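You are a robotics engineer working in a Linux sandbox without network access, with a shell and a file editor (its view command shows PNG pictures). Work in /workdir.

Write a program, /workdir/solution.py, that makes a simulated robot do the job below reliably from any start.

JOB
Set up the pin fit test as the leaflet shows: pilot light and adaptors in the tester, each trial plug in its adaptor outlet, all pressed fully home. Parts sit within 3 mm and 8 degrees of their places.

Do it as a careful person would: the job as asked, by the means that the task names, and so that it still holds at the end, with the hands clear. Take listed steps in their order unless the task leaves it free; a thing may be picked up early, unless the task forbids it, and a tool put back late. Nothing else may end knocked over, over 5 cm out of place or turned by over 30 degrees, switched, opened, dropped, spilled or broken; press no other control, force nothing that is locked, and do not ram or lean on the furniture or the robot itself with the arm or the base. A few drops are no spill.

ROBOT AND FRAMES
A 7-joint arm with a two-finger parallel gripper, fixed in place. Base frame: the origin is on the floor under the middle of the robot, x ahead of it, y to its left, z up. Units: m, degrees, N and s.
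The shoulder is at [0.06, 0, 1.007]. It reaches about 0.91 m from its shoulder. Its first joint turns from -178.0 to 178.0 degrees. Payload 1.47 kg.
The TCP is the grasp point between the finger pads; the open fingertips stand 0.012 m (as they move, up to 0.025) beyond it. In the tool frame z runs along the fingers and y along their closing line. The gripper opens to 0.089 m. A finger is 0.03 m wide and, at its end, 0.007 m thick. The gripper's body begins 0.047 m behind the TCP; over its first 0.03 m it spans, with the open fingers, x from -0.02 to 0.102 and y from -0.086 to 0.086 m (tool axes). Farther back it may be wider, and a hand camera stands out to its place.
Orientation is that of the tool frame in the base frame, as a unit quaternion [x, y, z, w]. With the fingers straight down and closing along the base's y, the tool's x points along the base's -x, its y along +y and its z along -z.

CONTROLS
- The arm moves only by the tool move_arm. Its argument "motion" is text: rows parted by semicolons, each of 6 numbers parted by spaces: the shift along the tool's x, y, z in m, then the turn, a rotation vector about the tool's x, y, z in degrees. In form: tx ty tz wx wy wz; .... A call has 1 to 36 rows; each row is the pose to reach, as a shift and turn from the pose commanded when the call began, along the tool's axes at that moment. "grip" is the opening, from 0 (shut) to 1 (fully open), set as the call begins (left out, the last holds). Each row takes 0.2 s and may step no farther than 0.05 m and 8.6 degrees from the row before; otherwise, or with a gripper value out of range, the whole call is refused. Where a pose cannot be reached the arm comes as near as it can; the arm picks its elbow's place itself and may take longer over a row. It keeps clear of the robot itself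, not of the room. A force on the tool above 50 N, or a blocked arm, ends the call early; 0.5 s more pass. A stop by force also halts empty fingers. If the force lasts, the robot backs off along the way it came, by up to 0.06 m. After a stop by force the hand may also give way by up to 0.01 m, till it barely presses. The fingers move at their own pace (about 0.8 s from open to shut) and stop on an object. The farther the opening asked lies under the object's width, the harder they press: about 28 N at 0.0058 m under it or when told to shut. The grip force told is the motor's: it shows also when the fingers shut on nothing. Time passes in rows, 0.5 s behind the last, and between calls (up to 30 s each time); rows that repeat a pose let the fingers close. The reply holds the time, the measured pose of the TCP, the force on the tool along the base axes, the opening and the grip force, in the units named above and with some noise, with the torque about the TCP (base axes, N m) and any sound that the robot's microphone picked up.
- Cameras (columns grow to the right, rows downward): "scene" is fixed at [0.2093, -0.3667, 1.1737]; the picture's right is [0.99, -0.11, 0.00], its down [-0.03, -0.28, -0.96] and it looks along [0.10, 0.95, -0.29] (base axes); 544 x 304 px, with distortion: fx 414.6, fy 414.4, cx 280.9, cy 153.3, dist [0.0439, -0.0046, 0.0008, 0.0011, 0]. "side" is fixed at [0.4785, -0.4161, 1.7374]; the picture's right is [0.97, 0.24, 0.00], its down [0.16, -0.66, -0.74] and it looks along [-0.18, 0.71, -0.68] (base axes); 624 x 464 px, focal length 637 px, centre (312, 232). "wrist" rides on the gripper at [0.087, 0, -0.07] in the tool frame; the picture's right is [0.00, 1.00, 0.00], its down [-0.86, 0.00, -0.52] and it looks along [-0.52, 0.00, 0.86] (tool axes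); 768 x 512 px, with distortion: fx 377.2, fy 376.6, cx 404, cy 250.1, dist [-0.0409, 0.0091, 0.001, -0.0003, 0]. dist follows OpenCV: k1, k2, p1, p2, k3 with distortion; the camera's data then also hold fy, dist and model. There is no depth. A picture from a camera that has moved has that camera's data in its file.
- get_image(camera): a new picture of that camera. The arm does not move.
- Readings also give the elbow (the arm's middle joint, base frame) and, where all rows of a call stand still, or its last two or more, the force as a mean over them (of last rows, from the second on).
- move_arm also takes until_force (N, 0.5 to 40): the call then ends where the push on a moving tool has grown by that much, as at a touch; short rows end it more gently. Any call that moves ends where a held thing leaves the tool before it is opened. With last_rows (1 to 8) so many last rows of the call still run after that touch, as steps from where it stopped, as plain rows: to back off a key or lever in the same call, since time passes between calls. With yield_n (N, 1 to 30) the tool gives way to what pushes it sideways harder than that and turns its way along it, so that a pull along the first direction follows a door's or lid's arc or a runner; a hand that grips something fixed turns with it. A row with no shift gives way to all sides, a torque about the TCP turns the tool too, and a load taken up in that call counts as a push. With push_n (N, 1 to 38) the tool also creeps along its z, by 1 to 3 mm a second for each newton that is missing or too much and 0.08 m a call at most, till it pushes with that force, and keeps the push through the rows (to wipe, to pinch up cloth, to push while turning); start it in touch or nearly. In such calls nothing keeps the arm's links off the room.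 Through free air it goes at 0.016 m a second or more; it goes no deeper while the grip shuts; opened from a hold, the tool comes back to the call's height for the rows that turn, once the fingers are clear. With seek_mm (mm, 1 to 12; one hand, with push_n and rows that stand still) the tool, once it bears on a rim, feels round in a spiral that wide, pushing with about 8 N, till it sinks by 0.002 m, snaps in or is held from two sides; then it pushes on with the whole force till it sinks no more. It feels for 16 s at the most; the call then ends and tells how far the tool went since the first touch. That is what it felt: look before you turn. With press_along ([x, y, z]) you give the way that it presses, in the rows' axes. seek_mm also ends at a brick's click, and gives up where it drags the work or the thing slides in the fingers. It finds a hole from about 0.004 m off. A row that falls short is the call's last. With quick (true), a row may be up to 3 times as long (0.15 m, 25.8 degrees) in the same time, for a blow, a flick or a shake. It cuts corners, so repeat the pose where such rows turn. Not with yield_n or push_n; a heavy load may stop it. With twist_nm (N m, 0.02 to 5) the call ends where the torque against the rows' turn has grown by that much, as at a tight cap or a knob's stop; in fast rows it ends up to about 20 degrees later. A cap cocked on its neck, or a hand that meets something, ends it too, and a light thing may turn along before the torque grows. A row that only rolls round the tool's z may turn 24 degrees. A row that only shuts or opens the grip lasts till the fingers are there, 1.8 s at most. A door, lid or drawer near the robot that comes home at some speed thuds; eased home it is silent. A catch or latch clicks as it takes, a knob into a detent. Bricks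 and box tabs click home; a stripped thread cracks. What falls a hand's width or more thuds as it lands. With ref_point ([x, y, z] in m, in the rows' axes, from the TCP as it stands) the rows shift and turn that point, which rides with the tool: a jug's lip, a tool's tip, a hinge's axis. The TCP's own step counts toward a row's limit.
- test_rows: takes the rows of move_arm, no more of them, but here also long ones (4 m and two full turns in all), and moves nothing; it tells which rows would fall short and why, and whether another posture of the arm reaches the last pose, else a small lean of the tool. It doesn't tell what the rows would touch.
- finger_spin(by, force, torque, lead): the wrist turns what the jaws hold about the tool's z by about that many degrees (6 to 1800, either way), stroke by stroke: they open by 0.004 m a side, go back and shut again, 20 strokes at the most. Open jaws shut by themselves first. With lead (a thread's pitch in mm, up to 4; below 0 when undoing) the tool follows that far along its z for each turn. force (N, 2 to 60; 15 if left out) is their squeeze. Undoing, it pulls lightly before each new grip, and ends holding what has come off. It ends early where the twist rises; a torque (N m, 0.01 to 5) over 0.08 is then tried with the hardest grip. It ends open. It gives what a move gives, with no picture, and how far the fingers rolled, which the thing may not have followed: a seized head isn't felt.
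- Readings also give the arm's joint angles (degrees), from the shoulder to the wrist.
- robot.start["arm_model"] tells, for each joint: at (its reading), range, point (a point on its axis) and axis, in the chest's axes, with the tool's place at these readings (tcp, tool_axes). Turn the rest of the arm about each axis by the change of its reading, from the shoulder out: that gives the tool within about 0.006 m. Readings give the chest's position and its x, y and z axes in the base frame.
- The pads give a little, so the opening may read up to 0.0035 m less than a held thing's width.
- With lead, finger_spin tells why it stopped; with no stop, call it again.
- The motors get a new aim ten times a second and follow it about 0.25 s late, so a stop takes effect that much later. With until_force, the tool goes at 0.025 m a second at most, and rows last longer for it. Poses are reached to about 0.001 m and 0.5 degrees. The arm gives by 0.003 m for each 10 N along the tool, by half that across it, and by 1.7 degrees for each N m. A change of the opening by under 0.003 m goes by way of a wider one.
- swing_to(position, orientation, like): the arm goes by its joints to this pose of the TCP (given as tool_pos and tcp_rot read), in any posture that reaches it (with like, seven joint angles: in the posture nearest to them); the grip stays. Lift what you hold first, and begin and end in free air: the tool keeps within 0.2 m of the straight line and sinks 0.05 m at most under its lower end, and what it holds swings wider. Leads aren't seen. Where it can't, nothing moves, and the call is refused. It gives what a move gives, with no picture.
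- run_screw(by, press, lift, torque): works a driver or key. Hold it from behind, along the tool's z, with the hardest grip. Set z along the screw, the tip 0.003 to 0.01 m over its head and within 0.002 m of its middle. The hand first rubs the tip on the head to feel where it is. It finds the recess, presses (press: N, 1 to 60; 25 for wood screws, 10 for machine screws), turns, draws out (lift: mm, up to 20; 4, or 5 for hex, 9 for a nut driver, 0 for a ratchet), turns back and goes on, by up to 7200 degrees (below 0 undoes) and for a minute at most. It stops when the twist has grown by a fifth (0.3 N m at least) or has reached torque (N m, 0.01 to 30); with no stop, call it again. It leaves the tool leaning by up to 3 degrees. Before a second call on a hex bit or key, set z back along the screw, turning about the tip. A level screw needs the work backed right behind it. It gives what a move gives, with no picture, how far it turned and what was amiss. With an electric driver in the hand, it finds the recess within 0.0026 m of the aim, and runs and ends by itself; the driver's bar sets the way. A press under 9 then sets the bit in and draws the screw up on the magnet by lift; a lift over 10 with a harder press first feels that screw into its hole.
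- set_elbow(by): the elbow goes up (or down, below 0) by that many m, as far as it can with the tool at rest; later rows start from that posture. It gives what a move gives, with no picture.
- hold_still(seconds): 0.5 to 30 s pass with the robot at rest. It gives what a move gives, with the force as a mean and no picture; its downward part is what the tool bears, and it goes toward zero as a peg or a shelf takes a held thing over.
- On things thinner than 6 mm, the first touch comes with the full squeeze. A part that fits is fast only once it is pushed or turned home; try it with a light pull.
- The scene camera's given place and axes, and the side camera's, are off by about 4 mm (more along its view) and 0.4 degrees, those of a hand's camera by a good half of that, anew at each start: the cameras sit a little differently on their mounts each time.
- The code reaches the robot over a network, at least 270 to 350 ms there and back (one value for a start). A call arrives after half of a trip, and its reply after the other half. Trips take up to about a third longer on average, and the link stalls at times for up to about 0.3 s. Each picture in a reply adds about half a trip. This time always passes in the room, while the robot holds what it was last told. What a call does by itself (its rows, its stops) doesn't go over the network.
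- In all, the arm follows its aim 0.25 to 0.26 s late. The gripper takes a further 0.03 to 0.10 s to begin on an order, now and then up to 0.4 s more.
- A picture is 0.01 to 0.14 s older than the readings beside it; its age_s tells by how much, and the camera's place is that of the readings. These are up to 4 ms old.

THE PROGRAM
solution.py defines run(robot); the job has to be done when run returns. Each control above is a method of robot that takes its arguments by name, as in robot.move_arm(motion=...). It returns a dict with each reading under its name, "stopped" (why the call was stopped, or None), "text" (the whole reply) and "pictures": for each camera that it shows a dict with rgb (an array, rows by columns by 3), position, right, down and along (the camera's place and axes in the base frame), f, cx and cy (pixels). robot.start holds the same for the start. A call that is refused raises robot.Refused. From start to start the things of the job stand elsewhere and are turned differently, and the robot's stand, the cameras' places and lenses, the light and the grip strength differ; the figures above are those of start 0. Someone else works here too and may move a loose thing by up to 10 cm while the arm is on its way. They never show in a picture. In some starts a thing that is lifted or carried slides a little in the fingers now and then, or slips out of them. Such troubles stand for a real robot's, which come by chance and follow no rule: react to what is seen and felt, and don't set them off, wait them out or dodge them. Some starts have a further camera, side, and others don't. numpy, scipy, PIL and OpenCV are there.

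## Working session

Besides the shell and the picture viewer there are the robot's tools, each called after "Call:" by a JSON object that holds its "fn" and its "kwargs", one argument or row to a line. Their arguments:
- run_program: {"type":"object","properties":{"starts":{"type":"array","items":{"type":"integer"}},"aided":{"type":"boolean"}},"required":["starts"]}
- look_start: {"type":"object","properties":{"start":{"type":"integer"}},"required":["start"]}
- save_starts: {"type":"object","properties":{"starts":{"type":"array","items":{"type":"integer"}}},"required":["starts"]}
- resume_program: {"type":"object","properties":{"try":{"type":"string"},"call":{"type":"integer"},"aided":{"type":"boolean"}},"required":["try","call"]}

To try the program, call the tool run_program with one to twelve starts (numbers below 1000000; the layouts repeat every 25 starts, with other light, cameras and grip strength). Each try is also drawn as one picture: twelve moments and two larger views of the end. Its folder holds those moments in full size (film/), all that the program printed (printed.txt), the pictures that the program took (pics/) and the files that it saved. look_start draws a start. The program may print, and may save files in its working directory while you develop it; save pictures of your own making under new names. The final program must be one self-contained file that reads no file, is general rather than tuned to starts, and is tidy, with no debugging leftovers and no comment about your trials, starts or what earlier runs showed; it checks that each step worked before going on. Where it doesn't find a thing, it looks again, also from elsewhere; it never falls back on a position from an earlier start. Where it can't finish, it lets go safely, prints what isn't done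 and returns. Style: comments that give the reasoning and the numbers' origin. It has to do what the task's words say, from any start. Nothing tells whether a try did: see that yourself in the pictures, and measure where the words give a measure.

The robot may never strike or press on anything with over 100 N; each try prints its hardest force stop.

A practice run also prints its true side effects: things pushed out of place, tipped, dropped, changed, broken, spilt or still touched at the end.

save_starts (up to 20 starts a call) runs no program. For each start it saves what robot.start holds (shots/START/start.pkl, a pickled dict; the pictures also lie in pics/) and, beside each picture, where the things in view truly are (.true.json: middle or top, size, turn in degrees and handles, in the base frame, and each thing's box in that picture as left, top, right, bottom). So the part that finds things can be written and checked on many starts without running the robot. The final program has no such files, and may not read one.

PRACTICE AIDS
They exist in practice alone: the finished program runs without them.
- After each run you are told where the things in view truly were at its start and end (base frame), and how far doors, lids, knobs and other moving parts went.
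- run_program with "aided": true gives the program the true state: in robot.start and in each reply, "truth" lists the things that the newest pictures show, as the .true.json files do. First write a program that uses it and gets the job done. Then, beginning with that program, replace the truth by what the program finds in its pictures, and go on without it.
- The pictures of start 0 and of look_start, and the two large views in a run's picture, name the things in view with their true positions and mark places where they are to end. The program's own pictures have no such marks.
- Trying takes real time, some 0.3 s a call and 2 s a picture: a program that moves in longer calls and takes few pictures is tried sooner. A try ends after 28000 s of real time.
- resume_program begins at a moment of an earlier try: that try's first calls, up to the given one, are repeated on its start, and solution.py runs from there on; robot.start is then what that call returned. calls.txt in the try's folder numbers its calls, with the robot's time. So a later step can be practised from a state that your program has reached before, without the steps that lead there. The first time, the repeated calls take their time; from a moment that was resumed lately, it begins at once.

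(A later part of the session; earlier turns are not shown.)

```bash
cd /workdir; cat src/10_geometry.py src/20_kinematics.py src/25_kit.py
```

```text
import functools
import itertools

import cv2
import numpy as np
from scipy import ndimage
from scipy.spatial import ConvexHull
from scipy.spatial.transform import Rotation

MM = 0.001
UP = np.array([0.0, 0.0, 1.0])


# ---------------------------------------------------------------- geometry
# A pose is a 4 x 4 matrix. Most helpers also take stacks of them.

def unit(v):
    v = np.asarray(v, float)
    return v / np.maximum(np.linalg.norm(v, axis=-1, keepdims=True), 1e-12)


def pose(rot=np.eye(3), at=(0.0, 0.0, 0.0)):
    rot, at = np.asarray(rot, float), np.asarray(at, float)
    out = np.zeros(np.broadcast_shapes(rot.shape[:-2], at.shape[:-1]) + (4, 4))
    out[..., :3, :3], out[..., :3, 3], out[..., 3, 3] = rot, at, 1.0
    return out


def inverse(frame):
    rot = np.swapaxes(frame[..., :3, :3], -1, -2)
    return pose(rot, -(rot @ frame[..., :3, 3:])[..., 0])


def carry(frame, points):
    """Points (n x 3) given in a frame, as seen from outside it."""
    return np.asarray(points, float) @ np.swapaxes(frame[..., :3, :3], -1, -2) + (
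        frame[..., None, :3, 3] if np.ndim(points) > 1 else frame[..., :3, 3])


def shifted(frame, by):
    return pose(frame[..., :3, :3], frame[..., :3, 3] + by)


def spin(vector):
    """Rotation matrices of rotation vectors in radians."""
    vector = np.asarray(vector, float)
    flat = Rotation.from_rotvec(vector.reshape(-1, 3)).as_matrix()
    return flat.reshape(vector.shape[:-1] + (3, 3))


def spin_vector(rot):
    flat = Rotation.from_matrix(rot.reshape(-1, 3, 3)).as_rotvec()
    return flat.reshape(rot.shape[:-2] + (3,))


def about(axis, degrees):
    return spin(np.radians(degrees)[..., None] * np.eye(3)["xyz".index(axis)])


def angle_between(a, b):
    return np.degrees(np.arccos(np.clip(np.sum(unit(a) * unit(b), -1), -1, 1)))


def turn_between(a, b):
    trace = np.sum(a[..., :3, :3] * b[..., :3, :3], (-1, -2))
    return np.degrees(np.arccos(np.clip((trace - 1) / 2, -1, 1)))


def distance(a, b):
    return np.linalg.norm(a[..., :3, 3] - b[..., :3, 3], axis=-1)


def nudged(frame, step):
    """A frame shifted by step[:3] and turned by step[3:] along its own axes."""
    return frame @ pose(spin(step[..., 3:]), step[..., :3])


class Boxes:
    """A set of oriented boxes: all solids are made of these for collision tests."""

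    def __init__(self, frames=np.zeros((0, 4, 4)), halves=np.zeros((0, 3))):
        self.frames, self.halves = frames, halves

    @staticmethod
    def spanning(*ranges):
        """Boxes from (x0, x1, y0, y1, z0, z1) in mm."""
        ends = np.array(ranges, float).reshape(-1, 3, 2) * MM
        return Boxes(pose(at=ends.mean(2)), np.abs(ends[..., 1] - ends[..., 0]) / 2)

    def __add__(self, other):
        return Boxes(np.concatenate([self.frames, other.frames]),
                     np.concatenate([self.halves, other.halves]))

    def at(self, frame):
        return Boxes(frame @ self.frames, self.halves)

    def corners(self):
        signs = np.array(list(itertools.product((-1, 1), repeat=3)))
        return carry(self.frames, signs * self.halves[:, None]).reshape(-1, 3)

    def gap_to_points(self, points):
        """Distance of each point to the nearest box, below zero inside one."""
        points = np.asarray(points, float)
        gap = np.full(points.shape[:-1], np.inf)
        for frame, half in zip(self.frames, self.halves):
            out = np.abs((points - frame[:3, 3]) @ frame[:3, :3]) - half
            gap = np.minimum(gap, np.linalg.norm(np.maximum(out, 0), axis=-1) + np.minimum(out.max(-1), 0))
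        return gap

    def hide(self, eye, points):
        """Whether a box stands between the eye and each point."""
        hidden = np.zeros(points.shape[:-1], bool)
        for frame, half in zip(self.frames, self.halves):
            start, ray = (eye - frame[:3, 3]) @ frame[:3, :3], (points - eye) @ frame[:3, :3]
            ray = np.where(np.abs(ray) < 1e-9, 1e-9, ray)
            a, b = (-half - start) / ray, (half - start) / ray
            enter, leave = np.minimum(a, b).max(-1), np.maximum(a, b).min(-1)
            hidden |= (enter < leave) & (enter < 1) & (leave > 0)
        return hidden

    def clearance(self, frames, others, enough=0.03):
        """For these boxes put at each of the frames: the least gap to the others, up to `enough`.

        The gap of two boxes is the widest one along their 15 separating axes."""
        frames = frames.reshape(-1, 4, 4)
        least = np.full(len(frames), enough)
        mine = frames[:, None] @ self.frames
        for frame, half in zip(others.frames, others.halves):
            rot = frame[:3, :3].T @ mine[..., :3, :3]
            at = (mine[..., :3, 3] - frame[:3, 3]) @ frame[:3, :3]
            gap = (np.abs(at) - half - (np.abs(rot) * self.halves[:, None]).sum(-1)).max(-1)
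            i, k = np.nonzero(gap < least[:, None])
            if len(i):
                own = np.swapaxes(rot[i, k], 1, 2)
                crossed = np.cross(np.eye(3)[None, :, None], own[:, None]).reshape(-1, 9, 3)
                axes = unit(np.concatenate([own, crossed], 1))
                apart = (np.abs(axes @ at[i, k][..., None])[..., 0] - np.abs(axes) @ half
                         - (np.abs(axes @ rot[i, k]) * self.halves[k][:, None]).sum(-1))
                apart[np.abs(axes).sum(-1) < 0.5] = -np.inf
                np.minimum.at(least, i, np.maximum(gap[i, k], apart.max(1)))
        return least


# ---------------------------------------------------------------- the arm's joints

class Kinematics:
    """Forward and inverse kinematics from robot.start["arm_model"], for many poses at once."""

    SWIVELS = (0, 25, -25, 50, -50)  # joint 3: the elbow stays up, and leans only where that helps
    LIMIT_MARGIN = 7                 # degrees kept from each joint's end
    LEAST_BEND = 36                  # joint 4: the arm is straight at 23; at 36 some 4 mm of reach are left

    def __init__(self, start):
        model = start["arm_model"]
        chest = pose(np.array(start["chest axes"]).T, start["chest position"])
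        self.zero, self.range = np.array(model["at"]), np.array(model["range"])
        self.points = carry(chest, model["point"])
        self.axes = unit(np.array(model["axis"]) @ chest[:3, :3].T)
        self.tool = chest @ pose(Rotation.from_matrix(np.array(model["tool_axes"]).T).as_matrix(), model["tcp"])
        self.shoulder = self.points[0]

    def chain(self, joints):
        """Tool poses, and a point on and the direction of each joint's axis."""
        frame, points, axes = pose(at=np.zeros((len(joints), 3))), [], []
        for point, axis, angle in zip(self.points, self.axes, np.radians(joints - self.zero).T):
            points.append(frame[:, :3, :3] @ point + frame[:, :3, 3])
            axes.append(frame[:, :3, :3] @ axis)
            rot = spin(angle[:, None] * axis)
            frame = frame @ pose(rot, point - rot @ point)
        return frame @ self.tool, np.stack(points, 1), np.stack(axes, 1)

    def follow(self, targets, joints, rounds=12):
        """Joints near the given ones, joint 3 kept, that reach the targets, and whether they do."""
        joints, free = np.array(joints, float), [0, 1, 3, 4, 5, 6]
        busy = np.arange(len(joints))
        for _ in range(rounds):
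            tool, points, axes = self.chain(joints[busy])
            # A radian is weighed as 0.3 m, about the lever of the wrist.
            error = np.c_[targets[busy, :3, 3] - tool[:, :3, 3],
                          0.3 * spin_vector(targets[busy, :3, :3] @ np.swapaxes(tool[:, :3, :3], 1, 2))]
            lever = np.concatenate([np.cross(axes, tool[:, None, :3, 3] - points), 0.3 * axes], 2)[:, free]
            step = np.linalg.solve(lever @ np.swapaxes(lever, 1, 2) + 1e-4 * np.eye(6), lever @ error[..., None])[..., 0]
            step *= np.minimum(1, 0.6 / np.maximum(np.abs(step).max(1, keepdims=True), 1e-9))
            joints[np.ix_(busy, free)] += np.degrees(step)
            busy = busy[np.linalg.norm(error, axis=1) > 0.7 * MM]
            if not len(busy):
                break
        reached = np.ones(len(joints), bool)
        reached[busy] = False
        return joints, reached

    def strain(self, joints):
        """How awkward postures are: 0 is at ease, infinite is not allowed."""
        margin = np.minimum(joints - self.range[:, 0], self.range[:, 1] - joints).min(1)
        bend = joints[:, 3]
        cost = (np.abs(joints[:, 2]) / 100 + np.maximum(0, 20 - margin) / 20 + np.maximum(0, 50 - bend) / 20
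                + np.maximum(0, bend - 145) / 20          # folded up, the hand comes near the arm's foot
                + np.maximum(0, 25 - np.abs(joints[:, 5])) / 20  # joints 5 and 7 line up at 0
                + np.maximum(0, np.abs(joints[:, 4]) - 70) / 60)
        allowed = (margin > self.LIMIT_MARGIN) & (bend > self.LEAST_BEND) & (bend < 162) & (np.abs(joints[:, 4]) < 125)
        return np.where(allowed, cost, np.inf)

    def solve(self, targets):
        """The easiest posture for each target and its strain."""
        targets = targets.reshape(-1, 4, 4)
        best, least = np.zeros((len(targets), 7)), np.full(len(targets), np.inf)
        wrist = targets[:, :3, 3] - 0.25 * targets[:, :3, 2] - self.shoulder
        heading = np.degrees(np.arctan2(wrist[:, 1], wrist[:, 0]))
        for swivel in self.SWIVELS:
            todo = np.nonzero((least > abs(swivel) / 100 + 0.3) & (np.linalg.norm(wrist, axis=1) < 0.75))[0]
            if not len(todo):
                break
            seed = np.tile([0.0, 20, swivel, 90, 0, 70, 0], (len(todo), 1))
            seed[:, 0] = heading[todo] - 0.6 * swivel
            roll = np.swapaxes(self.chain(seed)[0][:, :3, :3], 1, 2) @ targets[todo, :3, :3]
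            seed[:, 6] = np.degrees(np.arctan2(roll[:, 1, 0] - roll[:, 0, 1], roll[:, 0, 0] + roll[:, 1, 1]))
            joints, reached = self.follow(targets[todo], seed, 20)
            joints = (joints + 180) % 360 - 180
            cost = np.where(reached, self.strain(joints), np.inf)
            better = cost < least[todo]
            best[todo[better]], least[todo[better]] = joints[better], cost[better]
        return best, least


# ---------------------------------------------------------------- the hand and the kit, in mm

FULL_GAP = 88.9 * MM
CAMERA_SEAT = np.array([87, 0, -70]) * MM


def fingertip(gap):
    """How far the fingertips stand beyond the TCP: they swing on 55 mm links, from 12 mm (open) to 25 mm."""
    lean = 35.5 * MM - (FULL_GAP - gap) / 2
    return np.sqrt((55 * MM) ** 2 - lean ** 2) - 30 * MM


def mirrored(*ranges):
    return [(x0, x1, side * y0, side * y1, z0, z1) for x0, x1, y0, y1, z0, z1 in ranges for side in (-1, 1)]


def fingers(gap, closing_to=None):
    """The fingers in the tool's frame; with `closing_to`, all that they sweep on the way to that gap."""
    inner, outer = (closing_to or gap) / 2 / MM, gap / 2 / MM
    tip, back = fingertip(closing_to or gap) / MM, fingertip(gap) / MM
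    return Boxes.spanning(*mirrored((-15, 15, inner, outer + 8.5, back - 42, tip),         # pad
                                    (-11, 11, inner + 7, outer + 15, back - 45, tip - 12),  # its back plate
                                    (-20, 20, inner + 1, outer + 20, -60, tip - 39)))       # its joint


def palm(gap):
    """The rest of the hand: outer links, body, wrist, and the camera on its stalk."""
    half, tip = gap / 2 / MM, fingertip(gap) / MM
    return Boxes.spanning(*mirrored((-10, 10, half + 10, half + 31, -60, tip - 47),
                                    (-10, 10, half + 10, min(half + 50, 87), -95, tip - 57)),
                          (-24, 24, -53, 53, -77, -47), (-39, 39, -53, 53, -150, -77), (-46, 46, -46, 46, -300, -150),
                          (68, 108, -17, 17, -105, -61), (30, 90, -7, 7, -133, -90))


# The kit's frame: origin in the middle of the tester's top, x to the right as one reads the
# leaflet, y towards the leaflet, z up. Tester, rests and leaflet stand on or against the work board.
TABLE_Z, BOARD_Z, REST_Z = -48.3, -36.3, -18.3
RESTS = [(-214, -166, -41, 35), (166, 214, -41, 35), (-247, -137, -119, -91), (128, 238, -119, -91), (-20, 20, -137, -103)]
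REST_HOLES = [(-190, -20), (190, -20), (-225, -105), (-160, -105), (150, -105), (215, -105), (0, -120)]
PLATES = [(-87, -45, -37, 35), (-21, 21, -37, 1), (45, 87, -37, 35)]  # white, on the tester's top
OUTLET_Y, OUTLET_STEP, PIN_HALF_SPAN = -18, 66, 6.35
TESTER = Boxes.spanning((-100, 100, -50, 46, -40, 0))
RAISED = TESTER + Boxes.spanning(*[(*rest, -40, REST_Z) for rest in RESTS])
GROUND = RAISED + Boxes.spanning((-1500, 1500, -260, 900, -200, TABLE_Z), (-260, 260, -155, 55, -60, BOARD_Z))
PACKS = Boxes.spanning((-412, -348, -128, 55, -60, TABLE_Z + 20))  # three small packs lie in a row left of the board
HOLES = Boxes.spanning(*[(x - 9, x + 9, y - 5, y + 5, BOARD_Z, REST_Z + 1) for x, y in REST_HOLES],
                       *[(x - 9, x + 9, OUTLET_Y - 5, OUTLET_Y + 5, -18, 1) for x in (-OUTLET_STEP, 0, OUTLET_STEP)])
LEAFLET = Boxes.spanning((-168, 255, -4, 308, -6, 1)).at(pose(about("x", 60), np.array([0, 52, TABLE_Z]) * MM))
# The hand stays in front of the leaflet's back and near the board: what stands farther off isn't known.
FENCE = Boxes.spanning((500, 900, -260, 900, -200, 500), (-1500, 900, 290, 900, -200, 500))
# Until the parts are found, any of them may stand anywhere, 70 mm tall at the most.
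ANY_PARTS = Boxes.spanning((-1500, 1500, -260, 900, -200, BOARD_Z + 70))
```

```bash
cd /workdir; cat src/30_view.py src/40_arm.py src/70_eye.py
```

```text
# ---------------------------------------------------------------- pictures

def camera_frame(picture):
    axes = np.c_[picture["right"], picture["down"], picture["along"]]
    return pose(Rotation.from_matrix(axes).as_matrix(), picture["position"])


def sample(image, pixels):
    """The image's values at pixel places of any shape; zero outside it."""
    flat = np.ascontiguousarray(pixels, np.float32).reshape(-1, 2)
    count, width = len(flat), 1024  # remap takes no side over 32767
    flat = np.concatenate([flat, np.zeros((width - count % width, 2), np.float32)]).reshape(-1, width, 2)
    values = cv2.remap(image, flat, None, cv2.INTER_LINEAR)
    return values.reshape((-1,) + image.shape[2:])[:count].reshape(pixels.shape[:-1] + image.shape[2:])


class View:
    """One picture and its camera. `slip` is the frame in which the camera truly sits, in its given frame."""

    def __init__(self, picture, tool=None, gap=None):
        self.rgb = np.asarray(picture["rgb"], np.float32)
        self.given, self.tool, self.gap = camera_frame(picture), tool, gap
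        self.focal = np.array([picture["f"], picture.get("fy", picture["f"])])
        self.centre = np.array([picture["cx"], picture["cy"]])
        self.lens = np.asarray(picture.get("dist", np.zeros(5)), float)
        self.clear = np.ones(self.rgb.shape[:2], np.float32)  # 0 where the fingers are in the way
        self.maps = {}
        self.mount(np.eye(4))

    def mount(self, slip):
        self.frame = self.given @ slip
        self.eye = self.frame[:3, 3]

    def project(self, points):
        local = (points - self.eye) @ self.frame[:3, :3]
        depth = np.maximum(local[..., 2], 1e-3)
        # Far outside the picture the lens formula folds back, so the rays are cut off there.
        x, y = np.clip(local[..., 0] / depth, -1.6, 1.6), np.clip(local[..., 1] / depth, -1.6, 1.6)
        k1, k2, p1, p2, k3 = self.lens
        r2 = x * x + y * y
        gain = 1 + r2 * (k1 + r2 * (k2 + r2 * k3))
        bent = np.stack([x * gain + 2 * p1 * x * y + p2 * (r2 + 2 * x * x),
                         y * gain + p1 * (r2 + 2 * y * y) + 2 * p2 * x * y], -1)
        return bent * self.focal + self.centre

    def sees(self, pixels):
        return sample(self.clear, pixels) > 0.99


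# ---------------------------------------------------------------- moving

class Trouble(Exception):
    """A step did not work out; the caller looks again and plans anew."""


class Arm:
    """Sends the moves and keeps track of the commanded pose."""

    def __init__(self, robot):
        self.robot, self.kin = robot, Kinematics(robot.start)
        self.read(robot.start)
        self.aim, self.heard = self.tool, ""

    def read(self, reply):
        self.reply = reply
        self.tool = pose(Rotation.from_quat(reply["tcp_rot"]).as_matrix(), reply["tool_pos"])
        self.joints, self.gap = np.array(reply["joint angles"]), reply["finger_gap"]
        self.force = np.array(reply.get("mean force", reply["force"]))

    def rows(self, steps, **options):
        """One call of move_arm; steps are (shift, turn in radians) from the commanded pose."""
        text = "; ".join(" ".join(f"{x:.5f}" for x in np.r_[step[:3], np.degrees(step[3:])]) for step in steps)
        self.read(self.robot.move_arm(motion=text, **options))
        self.heard += str(self.reply.get("heard", ""))
        early = bool(self.reply["stopped"]) or "out of reach" in self.reply["text"]
        # A call that ended early, or that moved by force, leaves the command about where the tool is.
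        self.aim = self.tool if early or "push_n" in options or "yield_n" in options else nudged(self.aim, steps[-1])
        return not early

    def line(self, target, stride=0.03, **options):
        """Go straight to a pose; tells whether the move ran to its end."""
        change = inverse(self.aim) @ target
        whole = np.r_[change[:3, 3], spin_vector(change[:3, :3])]
        count = int(np.clip(np.ceil(max(np.linalg.norm(whole[:3]) / stride, np.linalg.norm(whole[3:]) / 0.12)), 1, 36))
        return self.rows([whole * (i + 1) / count for i in range(count)], **options)

    def wait(self, count=2, **options):
        return self.rows([np.zeros(6)] * count, **options)

    def open_to(self, gap):
        self.wait(1, grip=float(np.clip(gap / FULL_GAP, 0, 1)))

    def settle(self, target, within=0.5 * MM, **options):
        """The joints stick, and leave the tool up to 3 mm off: add what is missing till it is there."""
        for _ in range(6):
            if distance(self.tool, target) < within and turn_between(self.tool, target) < 0.4:
                break
            if not self.line(self.aim @ inverse(self.tool) @ target, **options):
                return False
        return True

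    def room(self, joints, hand, obstacles):
        """For postures: how near the hand, or the forearm (65 mm round its axis), comes to the obstacles."""
        tool, points, _ = self.kin.chain(joints)
        forearm = points[:, 3, None] + np.linspace(0, 1, 6)[:, None] * (points[:, 5] - points[:, 3])[:, None]
        return np.minimum(hand.clearance(tool, obstacles), obstacles.gap_to_points(forearm).min(1) - 0.065)

    def route(self, goal, hand, obstacles):
        """Postures to pass on the way to the goal: none if the joints can go straight, else raised ones."""
        ends = self.room(np.array([self.joints, goal]), hand, obstacles)
        share = np.linspace(0, 1, 13)[:, None]
        for lift, bend in ((0, 0), (7, 0), (14, 0), (22, 0), (22, 15), (32, 15), (45, 25)):
            raised = np.array([0, -lift, 0, bend, 0, lift - bend, 0])
            for shares in ([()] if lift == 0 else [(0.5,), (0.0, 1.0)]):
                stops = [self.joints] + [self.joints + s * (goal - self.joints) + raised for s in shares] + [goal]
                path = np.concatenate([a + share * (b - a) for a, b in zip(stops, stops[1:])])
                fine = np.concatenate([np.linspace(a, b, int(np.abs(b - a).max() // 2) + 2) for a, b in zip(path, path[1:])])
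                # Near either end the way may be as tight as that end is; elsewhere 20 mm are kept.
                tool = self.kin.chain(fine)[0]
                need = np.minimum(0.02, np.minimum(ends[0] + 0.2 * distance(tool, tool[0]),
                                                   ends[1] + 0.2 * distance(tool, tool[-1])) - 4 * MM)
                inside = (fine > self.kin.range[:, 0]).all() and (fine < self.kin.range[:, 1]).all()
                if inside and (self.room(fine, hand, obstacles) > need).all():
                    return stops[1:]
        return None

    def travel(self, target, goal, hand, obstacles):
        """Go through free air to a pose, in the given posture."""
        stops = self.route(goal, hand, obstacles)
        if stops is None:
            raise Trouble("no free way for the arm")
        for stop in stops:
            start = self.joints
            # Short legs keep each swing well inside the bounds under which it is refused.
            tool = self.kin.chain(np.linspace(start, stop, 9))[0][:, :3, 3]
            bow = np.linalg.norm(tool - np.linspace(tool[0], tool[-1], 9), axis=1).max()
            for joints in np.linspace(start, stop, int(np.sqrt(bow / 0.045)) + 2)[1:]:
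                last = stop is stops[-1] and np.allclose(joints, goal)
                self.swing(target if last else self.kin.chain(joints[None])[0][0], joints)

    def swing(self, target, joints):
        try:
            self.read(self.robot.swing_to(position=target[:3, 3].tolist(), like=joints.tolist(),
                                          orientation=Rotation.from_matrix(target[:3, :3]).as_quat().tolist()))
        except self.robot.Refused as refusal:
            raise Trouble(f"swing refused: {refusal}") from refusal
        self.aim = self.tool if self.reply["stopped"] else target
        if self.reply["stopped"]:
            raise Trouble(f"swing stopped: {self.reply['stopped']}")


# ---------------------------------------------------------------- looking

DOWNWARD = np.diag([-1.0, 1.0, -1.0])


def leaning(leans, headings, rolls):
    """Tool orientations: pointing down, rolled about its z, then leant towards each heading."""
    tips = [(0, 0)] + [(lean, heading) for lean in leans for heading in headings]
    return np.array([about("z", heading) @ about("y", -lean) @ about("z", roll) @ DOWNWARD
                     for lean, heading in tips for roll in rolls])


def bearing(heading, rise):
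    return about("z", heading) @ about("y", -rise) @ [1.0, 0.0, 0.0]


class Eye:
    """The hand's camera: where to put it, and pictures with its seat on the hand corrected."""

    TURNS = leaning((15, 30, 45), range(0, 360, 30), range(0, 360, 30))
    # Things are looked at 12 degrees off the picture's middle, where the fingers never cover them.
    RAY = np.array([-np.sin(np.radians(19)), 0, np.cos(np.radians(19))])

    def __init__(self, arm):
        self.arm, self.slip = arm, np.eye(4)
        self.seat = inverse(arm.tool) @ camera_frame(arm.robot.start["pictures"]["wrist"])

    def view_of(self, picture, gap):
        # The tool's pose is taken from the picture's own data, which have more digits than the readings.
        view = View(picture, camera_frame(picture) @ inverse(self.seat), gap)
        view.mount(self.slip)
        hand = fingers(gap) + Boxes(palm(gap).frames[:4], palm(gap).halves[:4])
        for corners in view.project(hand.at(view.tool).corners()).reshape(-1, 8, 2):
            cv2.fillConvexPoly(view.clear, cv2.convexHull(np.round(corners).astype(np.int32)), 0)
        return view

    def snap(self):
        # The arm creeps on for some tenths of a second, and a picture is older than its readings.
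        self.arm.wait(1)
        return self.view_of(self.arm.robot.get_image(camera="wrist")["pictures"]["wrist"], self.arm.gap)

    def look(self, target, span, dislike, obstacles, hiders):
        """Take a picture of a point from `span` away; dislike(directions from the point) rates the choices."""
        towards = -self.TURNS @ self.RAY
        eyes = target + span * towards
        tools = pose(self.TURNS, eyes - self.TURNS @ self.seat[:3, 3])
        hand = fingers(self.arm.gap) + palm(self.arm.gap)
        cost = dislike(towards) + 3 * hiders.hide(target, eyes)
        free = np.nonzero(hand.clearance(tools, obstacles) > 0.012)[0]
        free = free[np.argsort(cost[free])[:160]]
        joints, strain = self.arm.kin.solve(tools[free])
        cost = cost[free] + 0.6 * strain + np.abs(joints - self.arm.joints).max(1) / 250
        for i in np.argsort(cost)[:6]:
            if np.isfinite(cost[i]) and self.arm.room(joints[i:i + 1], hand, obstacles)[0] > 0.012:
                try:
                    self.arm.travel(tools[free[i]], joints[i], hand, obstacles)
                    return self.snap()
                except Trouble as trouble:
                    print(f"trying another viewpoint: {trouble}")
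        return None
```

```bash
cd /workdir; cat src/50_tester.py src/55_shapes.py
```

```text
# ---------------------------------------------------------------- finding the tester

def plane_picture(view, frame, xs, ys):
    """The view as it falls on the xy plane of a frame, and where that is seen."""
    grid = np.stack([*np.meshgrid(xs, ys), np.zeros((len(ys), len(xs)))], -1)
    pixels = view.project(grid @ frame[:3, :3].T + frame[:3, 3])
    return sample(view.rgb, pixels), view.sees(pixels)


def spot_tester(view):
    """Match the tester's top (white plates on blue) at a table's height, at every turn: (score, rough frame)."""
    cell, height = 5 * MM, 0.8
    xs, ys = np.arange(-0.9, 1.0, cell), np.arange(-1.0, 1.0, cell)
    rgb, seen = plane_picture(view, pose(at=(0, 0, height)), xs, ys)
    red, green, blue = np.moveaxis(rgb, -1, 0)
    level = rgb.sum(-1) + 30
    is_blue = np.clip(((blue - red) / level - 0.06) / 0.08, 0, 1) * np.clip((blue - green) / level / 0.04, 0, 1) * seen
    is_white = np.clip(1.5 - np.ptp(rgb, axis=-1) / level / 0.08, 0, 1) * np.clip(level / 150 - 1, 0, 1) * seen
    image = (is_blue - is_white).astype(np.float32)
    # Only the few places where much blue and white lie together are tried.
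    lure = cv2.blur(is_blue, (25, 25)) * np.sqrt(np.abs(cv2.blur(is_white, (13, 13))))
    padded, span = np.pad(image, 40), np.arange(-23, 24) * cell / MM
    best = (0.0, None)
    for _ in range(4):
        row, column = np.unravel_index(lure.argmax(), lure.shape)
        lure[max(row - 14, 0):row + 15, max(column - 14, 0):column + 15] = 0
        # The tester faces the robot, give or take a quarter turn.
        facing = np.degrees(np.arctan2(ys[row], xs[column])) - 90
        for yaw in facing + np.arange(-85, 86, 5):
            turned = np.stack(np.meshgrid(span, span), -1) @ about("z", yaw)[:2, :2]
            x, y = turned[..., 0], turned[..., 1]
            plates = np.any([(x > x0) & (x < x1) & (y > y0) & (y < y1) for x0, x1, y0, y1 in PLATES], 0)
            body = (np.abs(x) < 100) & (np.abs(y) < 48) & ~plates
            pattern = (body / body.sum() - plates / plates.sum()).astype(np.float32) / 2
            score = cv2.matchTemplate(padded[row:row + 81, column:column + 81], pattern, cv2.TM_CCORR)
            down, right = np.unravel_index(score.argmax(), score.shape)
            if score[down, right] > best[0]:
                place = (xs[column] + (right - 17) * cell, ys[row] + (down - 17) * cell, height)
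                best = (float(score[down, right]), pose(about("z", yaw), place))
    return best


def outline(rectangles, z, spacing, corner):
    """Points along rectangles (mm), clear of their round corners, and the outward direction at each."""
    points, outward = [], []
    for x0, x1, y0, y1 in rectangles:
        for x in np.linspace(x0 + corner, x1 - corner, max(1, round((x1 - x0) / spacing))):
            points += [(x, y0, z), (x, y1, z)]
            outward += [(0, -1, 0), (0, 1, 0)]
        for y in np.linspace(y0 + corner, y1 - corner, max(1, round((y1 - y0) / spacing))):
            points += [(x0, y, z), (x1, y, z)]
            outward += [(-1, 0, 0), (1, 0, 0)]
    return np.array(points) * MM, np.array(outward, float)


def across(view, points, tangents, outward):
    """Pixels of points on an edge, and the edge's outward normal in the picture."""
    pixels = view.project(points)
    along = unit(view.project(points + 1e-4 * tangents) - pixels)
    normal = np.stack([-along[..., 1], along[..., 0]], -1)
    side = np.sum((view.project(points + 1e-4 * outward) - pixels) * normal, -1, keepdims=True)
    return pixels, np.where(side < 0, -normal, normal)


def peak(strength, places):
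    """Place and height of each row's highest value, between the samples by a parabola."""
    k = strength[..., 1:-1].argmax(-1)[..., None] + 1
    a, b, c = (np.take_along_axis(strength, k + i, -1)[..., 0] for i in (-1, 0, 1))
    shift = np.clip(0.5 * (a - c) / np.minimum(a - 2 * b + c, -1e-9), -1, 1)
    return places[k[..., 0]] + shift * (places[1] - places[0]), b


PLATE_EDGES = outline(PLATES, 0, 4, 5)


def plate_edges(view, kit, reach, hiders):
    """Where the plates' edges are found in a view: (which were, their pixels, their normals)."""
    points, outward = carry(kit, PLATE_EDGES[0]), PLATE_EDGES[1] @ kit[:3, :3].T
    pixels, normal = across(view, points, np.cross(outward, UP), outward)
    places = np.arange(-reach - 1, reach + 1.1, 0.5)
    profile = sample(view.rgb, pixels[:, None] + places[:, None] * normal[:, None])[..., 0]
    offset, fall = peak(-2 * ndimage.gaussian_filter1d(profile, 1.5, order=1), places)
    found = pixels + offset[:, None] * normal
    inside, outside = sample(view.rgb, found - 2.5 * normal), sample(view.rgb, found + 2.5 * normal)
    good = ((fall > 10) & (outside[:, 2] > 1.1 * outside[:, 0]) & (inside[:, 0] > 0.7 * inside[:, 2])
            & view.sees(found - 4 * normal) & view.sees(found + 4 * normal) & ~hiders.hide(view.eye, points))
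    return good, found, normal


def fit_tester(views, kit, slip, reaches=(14, 8, 4, 2, 2), free_camera=True, hiders=Boxes()):
    """Fit the kit's frame, and with it the camera's seat on the hand, to the plates' edges.

    Returns both and the count of edge points that fit within a pixel."""
    # Priors: the kit stands level; the camera is off by some 3 mm and 0.3 degrees.
    stiff = np.r_[1, 1, 1, 1e4, 1e4, 1, [100 if free_camera else 1e6] * 3, [60 if free_camera else 1e6] * 3]
    start, state, fitting = slip, np.zeros(12), 0

    def misses(state, marks):
        frame, out = nudged(kit, state[:6]), []
        for view, (good, found, normal) in zip(views, marks):
            view.mount(nudged(start, state[6:]))
            out.append(np.sum((view.project(carry(frame, PLATE_EDGES[0])) - found) * normal, 1)[good])
        return np.concatenate(out)

    for reach in reaches:
        for view in views:
            view.mount(nudged(start, state[6:]))
        marks = [plate_edges(view, nudged(kit, state[:6]), reach, hiders) for view in views]
        for _ in range(3):
            miss = misses(state, marks)
            slope = np.stack([(misses(state + 1e-5 * step, marks) - miss) / 1e-5 for step in np.eye(12)], 1)
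            weight = 1 / (1 + (miss / (0.2 * reach)) ** 2)
            state = state - np.linalg.solve(slope.T @ (weight[:, None] * slope) + np.diag(stiff ** 2),
                                            slope.T @ (weight * miss) + stiff ** 2 * state)
        fitting = int(np.sum(np.abs(misses(state, marks)) < 1))
    return nudged(kit, state[:6]), nudged(start, state[6:]), fitting


# ---------------------------------------------------------------- the parts' shapes, in mm
# A part's frame: origin between the blades on the face that seats, x from blade to blade, z up.

BLADE = 15.6  # length; a blade is 6.3 wide and 1.5 thick, as on any flat two-pin plug
RIM, CREASE, PIN, MARK = range(4)  # kinds of edge: the body's outline, a fold, a blade's outline, a slot or hole


def ball(count):
    """Evenly spread directions, on a Fibonacci spiral."""
    z, turn = 1 - (2 * np.arange(count) + 1) / count, np.arange(count) * np.pi * (3 - np.sqrt(5))
    return np.c_[np.sqrt(1 - z * z) * np.cos(turn), np.sqrt(1 - z * z) * np.sin(turn), z]


def slab(half_y, *levels):
    """Corners of a piece that is symmetric in x and y, from (half width, height) pairs."""
    return [(sx * x, sy * half_y, z) for x, z in levels for sx in (-1, 1) for sy in (-1, 1)]


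def lathe(*levels, sides=24):
    return [(r * np.cos(a), r * np.sin(a), z) for r, z in levels for a in np.arange(sides) * 2 * np.pi / sides]


def blades():
    side = [(3.15, 0), (3.15, 1.6 - BLADE), (1.9, -BLADE)]
    return [([(at + dx, s * y, z) for y, z in side for s in (-1, 1) for dx in (-0.75, 0.75)], 0, PIN)
            for at in (-PIN_HALF_SPAN, PIN_HALF_SPAN)]


def frame_on_top(x, y, half_x, half_y, z):
    return [(x - half_x, y - half_y, z), (x + half_x, y - half_y, z), (x + half_x, y + half_y, z), (x - half_x, y + half_y, z)], UP


class Shape:
    """A part as convex pieces with rounded edges, and the edges that it shows from any side.

    pieces: (corners of the core, radius that rounds it, kind); marks: (closed outline, its face's normal);
    body: boxes round all but the blades; twins: turns about the body's middle that leave it looking much the same."""

    SPACING = 1.5 * MM
    SIDES = ball(600)  # 8 degrees apart

    def __init__(self, pieces, marks, body, twins):
        self.body = body
        self.solid = body + Boxes.spanning((-7.1, 7.1, -3.2, 3.2, -BLADE, 0))
        hulls = [ConvexHull(np.array(corners) * MM) for corners, _, _ in pieces]
        self.planes = [np.unique(hull.equations.round(6), axis=0) - [0, 0, 0, radius * MM]
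                       for hull, (_, radius, _) in zip(hulls, pieces)]
        rows = []
        for index, (hull, (_, radius, kind)) in enumerate(zip(hulls, pieces)):
            for i, k in np.argwhere(hull.neighbors > np.arange(hull.nsimplex)[:, None]):
                normals = hull.equations[[i, hull.neighbors[i, k]], :3]
                if angle_between(*normals) > 2:
                    rows += self.along(*hull.points[np.delete(hull.simplices[i], k)], *normals, radius * MM, kind, index)
        for corners, normal in marks:
            corners = np.array(corners) * MM
            for a, b in zip(corners, np.roll(corners, 1, 0)):
                rows += self.along(a, b, normal, normal, 0, MARK, -1)
        self.edges = [np.array(column) for column in zip(*rows)]
        # Edges where two pieces join are no edges of the part.
        points, radius, owner = self.edges[0], self.edges[5], self.edges[7]
        joint = np.any([(self.depth(planes, points) + radius < 0.05 * MM) & (owner != i) & (owner >= 0)
                        for i, planes in enumerate(self.planes)], 0)
        self.edges = [column[~joint] for column in self.edges]
        corners = body.corners()
        self.middle = (corners.min(0) + corners.max(0)) / 2
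        self.twins = pose(at=self.middle) @ pose(twins) @ pose(at=-self.middle)
        # Points well inside the body: from any side they fall on its colour.
        cloud = np.random.default_rng(0).uniform(corners.min(0), corners.max(0), (600, 3))
        self.core = cloud[np.min([self.depth(planes, cloud) for planes in self.planes], 0) < -2 * MM][:24]
        self.skin = self.edges[0] + self.edges[5][:, None] * unit(self.edges[2] + self.edges[3])

    def sketches(self):
        """The contour from each of SIDES, at a usual viewing distance."""
        batches = [self.contour(self.middle + 0.22 * sides, 40) for sides in np.split(self.SIDES, 20)]
        return [np.concatenate(column) for column in zip(*batches)]

    def along(self, a, b, first, second, radius, kind, owner):
        length = np.linalg.norm(b - a)
        count = int(np.ceil(length / self.SPACING))
        return [(a + (b - a) * (i + 0.5) / count, unit(b - a), first, second, length / count, radius, kind, owner)
                for i in range(count)]

    @staticmethod
    def depth(planes, points):
        return (points @ planes[:, :3].T + planes[:, 3]).max(-1)

    def contour(self, eyes, count, kinds=(RIM, CREASE, PIN, MARK)):
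        """For each eye (in the part's frame), points spread over the edges it sees.

        Returns the points, their outward directions across the line of sight, their kinds, and the length each stands for."""
        points, tangent, first, second, length, radius, kind, owner = self.edges
        facing = [eyes @ normal.T - np.sum(points * normal, 1) for normal in (first, second)]
        outline = (facing[0] > 0) != (facing[1] > 0)
        # A fold or mark counts when its faces are turned 12 degrees (0.2) or more to the eye.
        fold = (np.minimum(*facing) > 0.2 * np.linalg.norm(eyes - self.middle, axis=1)[:, None]) & (
            (kind == MARK) | (kind == RIM) & (np.sum(first * second, 1) < 0.5))
        e, n = np.nonzero(outline | fold)
        sort = np.where(fold[e, n] & (kind[n] == RIM), CREASE, kind[n])
        ray = unit(eyes[e] - points[n])
        out = np.cross(tangent[n], ray)
        weight = length[n] * np.linalg.norm(out, axis=1) * np.isin(sort, kinds)
        bisector = unit(first[n] + second[n])
        out = unit(out) * np.where(np.sum(out * bisector, 1) < 0, -1, 1)[:, None]
        at = points[n] + radius[n, None] * np.where((sort == CREASE)[:, None], bisector, out)
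        # Lines of sight are tested 0.3 mm outside the outline, as they would else graze the next piece.
        start = at + 0.3 * MM * (out + ray)
        for index, planes in enumerate(self.planes):
            i = np.nonzero((weight > 0) & (owner[n] != index) & (sort != MARK))[0]
            height, rate = planes[:, :3] @ start[i].T + planes[:, 3:], planes[:, :3] @ ray[i].T
            meet = -height / np.where(rate == 0, 1e-9, rate)
            weight[i[np.where(rate < 0, meet, 0).max(0) < np.where(rate < 0, 1, meet).min(0)]] = 0
        total = np.bincount(e, weight, len(eyes))
        wanted = (np.cumsum(total) - total)[:, None] + total[:, None] * (np.arange(count) + 0.5) / count
        pick = np.minimum(np.searchsorted(np.cumsum(weight), wanted), len(e) - 1)
        return at[pick], out[pick], sort[pick], total / count


HALF_TURNS = np.array([np.eye(3), about("z", 180), about("x", 180), about("y", 180)])

# Sizes were measured in rectified pictures of the parts; a core is the size less its rounding.
PLUG = Shape([(slab(6.65, (12.45, 1.2), (12.5, 24.8), (8, 31)), 1.2, RIM),
              (slab(6.65, (8, 31), (7.3, 34)), 1.2, RIM), (slab(6.65, (7.3, 34), (7.5, 37.5)), 1.2, RIM),
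              (slab(6.65, (7.5, 37.5), (10.6, 41.5)), 1.2, RIM), *blades()],
             [frame_on_top(0, 0, 4.8, 3.2, 42.7)]
             + [([(x, s * 7.85, 19.7 + y) for x, y, _ in lathe((3, 0), sides=10)], np.array([0.0, s, 0])) for s in (-1, 1)],
             Boxes.spanning((-13.8, 13.8, -7.9, 7.9, 0, 27), (-11.7, 11.7, -7.9, 7.9, 27, 42.7)), HALF_TURNS[:1])
ADAPTOR_TOP, ADAPTOR_PITCH = 26.6, 34
ADAPTOR = Shape([([(x, y + 17, z) for x, y, z in slab(30.1, (15.15, 2.8), (15.15, ADAPTOR_TOP - 2.8))], 2.8, RIM), *blades()],
                [frame_on_top(x, y, 1.5, 4.1, ADAPTOR_TOP) for x in (-PIN_HALF_SPAN, PIN_HALF_SPAN) for y in (0, ADAPTOR_PITCH)],
                Boxes.spanning((-18, 18, -16, 50, 0, ADAPTOR_TOP)), HALF_TURNS)
PILOT = Shape([(lathe((13, 0.9), (13, 20.9)), 0.9, RIM),
               (lathe((10.1, 21.8), (10.1, 23.8), (9.3, 27.6), (7.2, 31), (3.8, 33.1), (0.5, 33.7), sides=16), 0, RIM), *blades()],
              [], Boxes.spanning((-14, 14, -6, 6, 0, 21.8), (-6, 6, -14, 14, 0, 21.8), (-11, 11, -11, 11, 0, 21.8), (-8, 8, -8, 8, 21.8, 33.7)),
              about("z", np.arange(0, 180, 4)))
```

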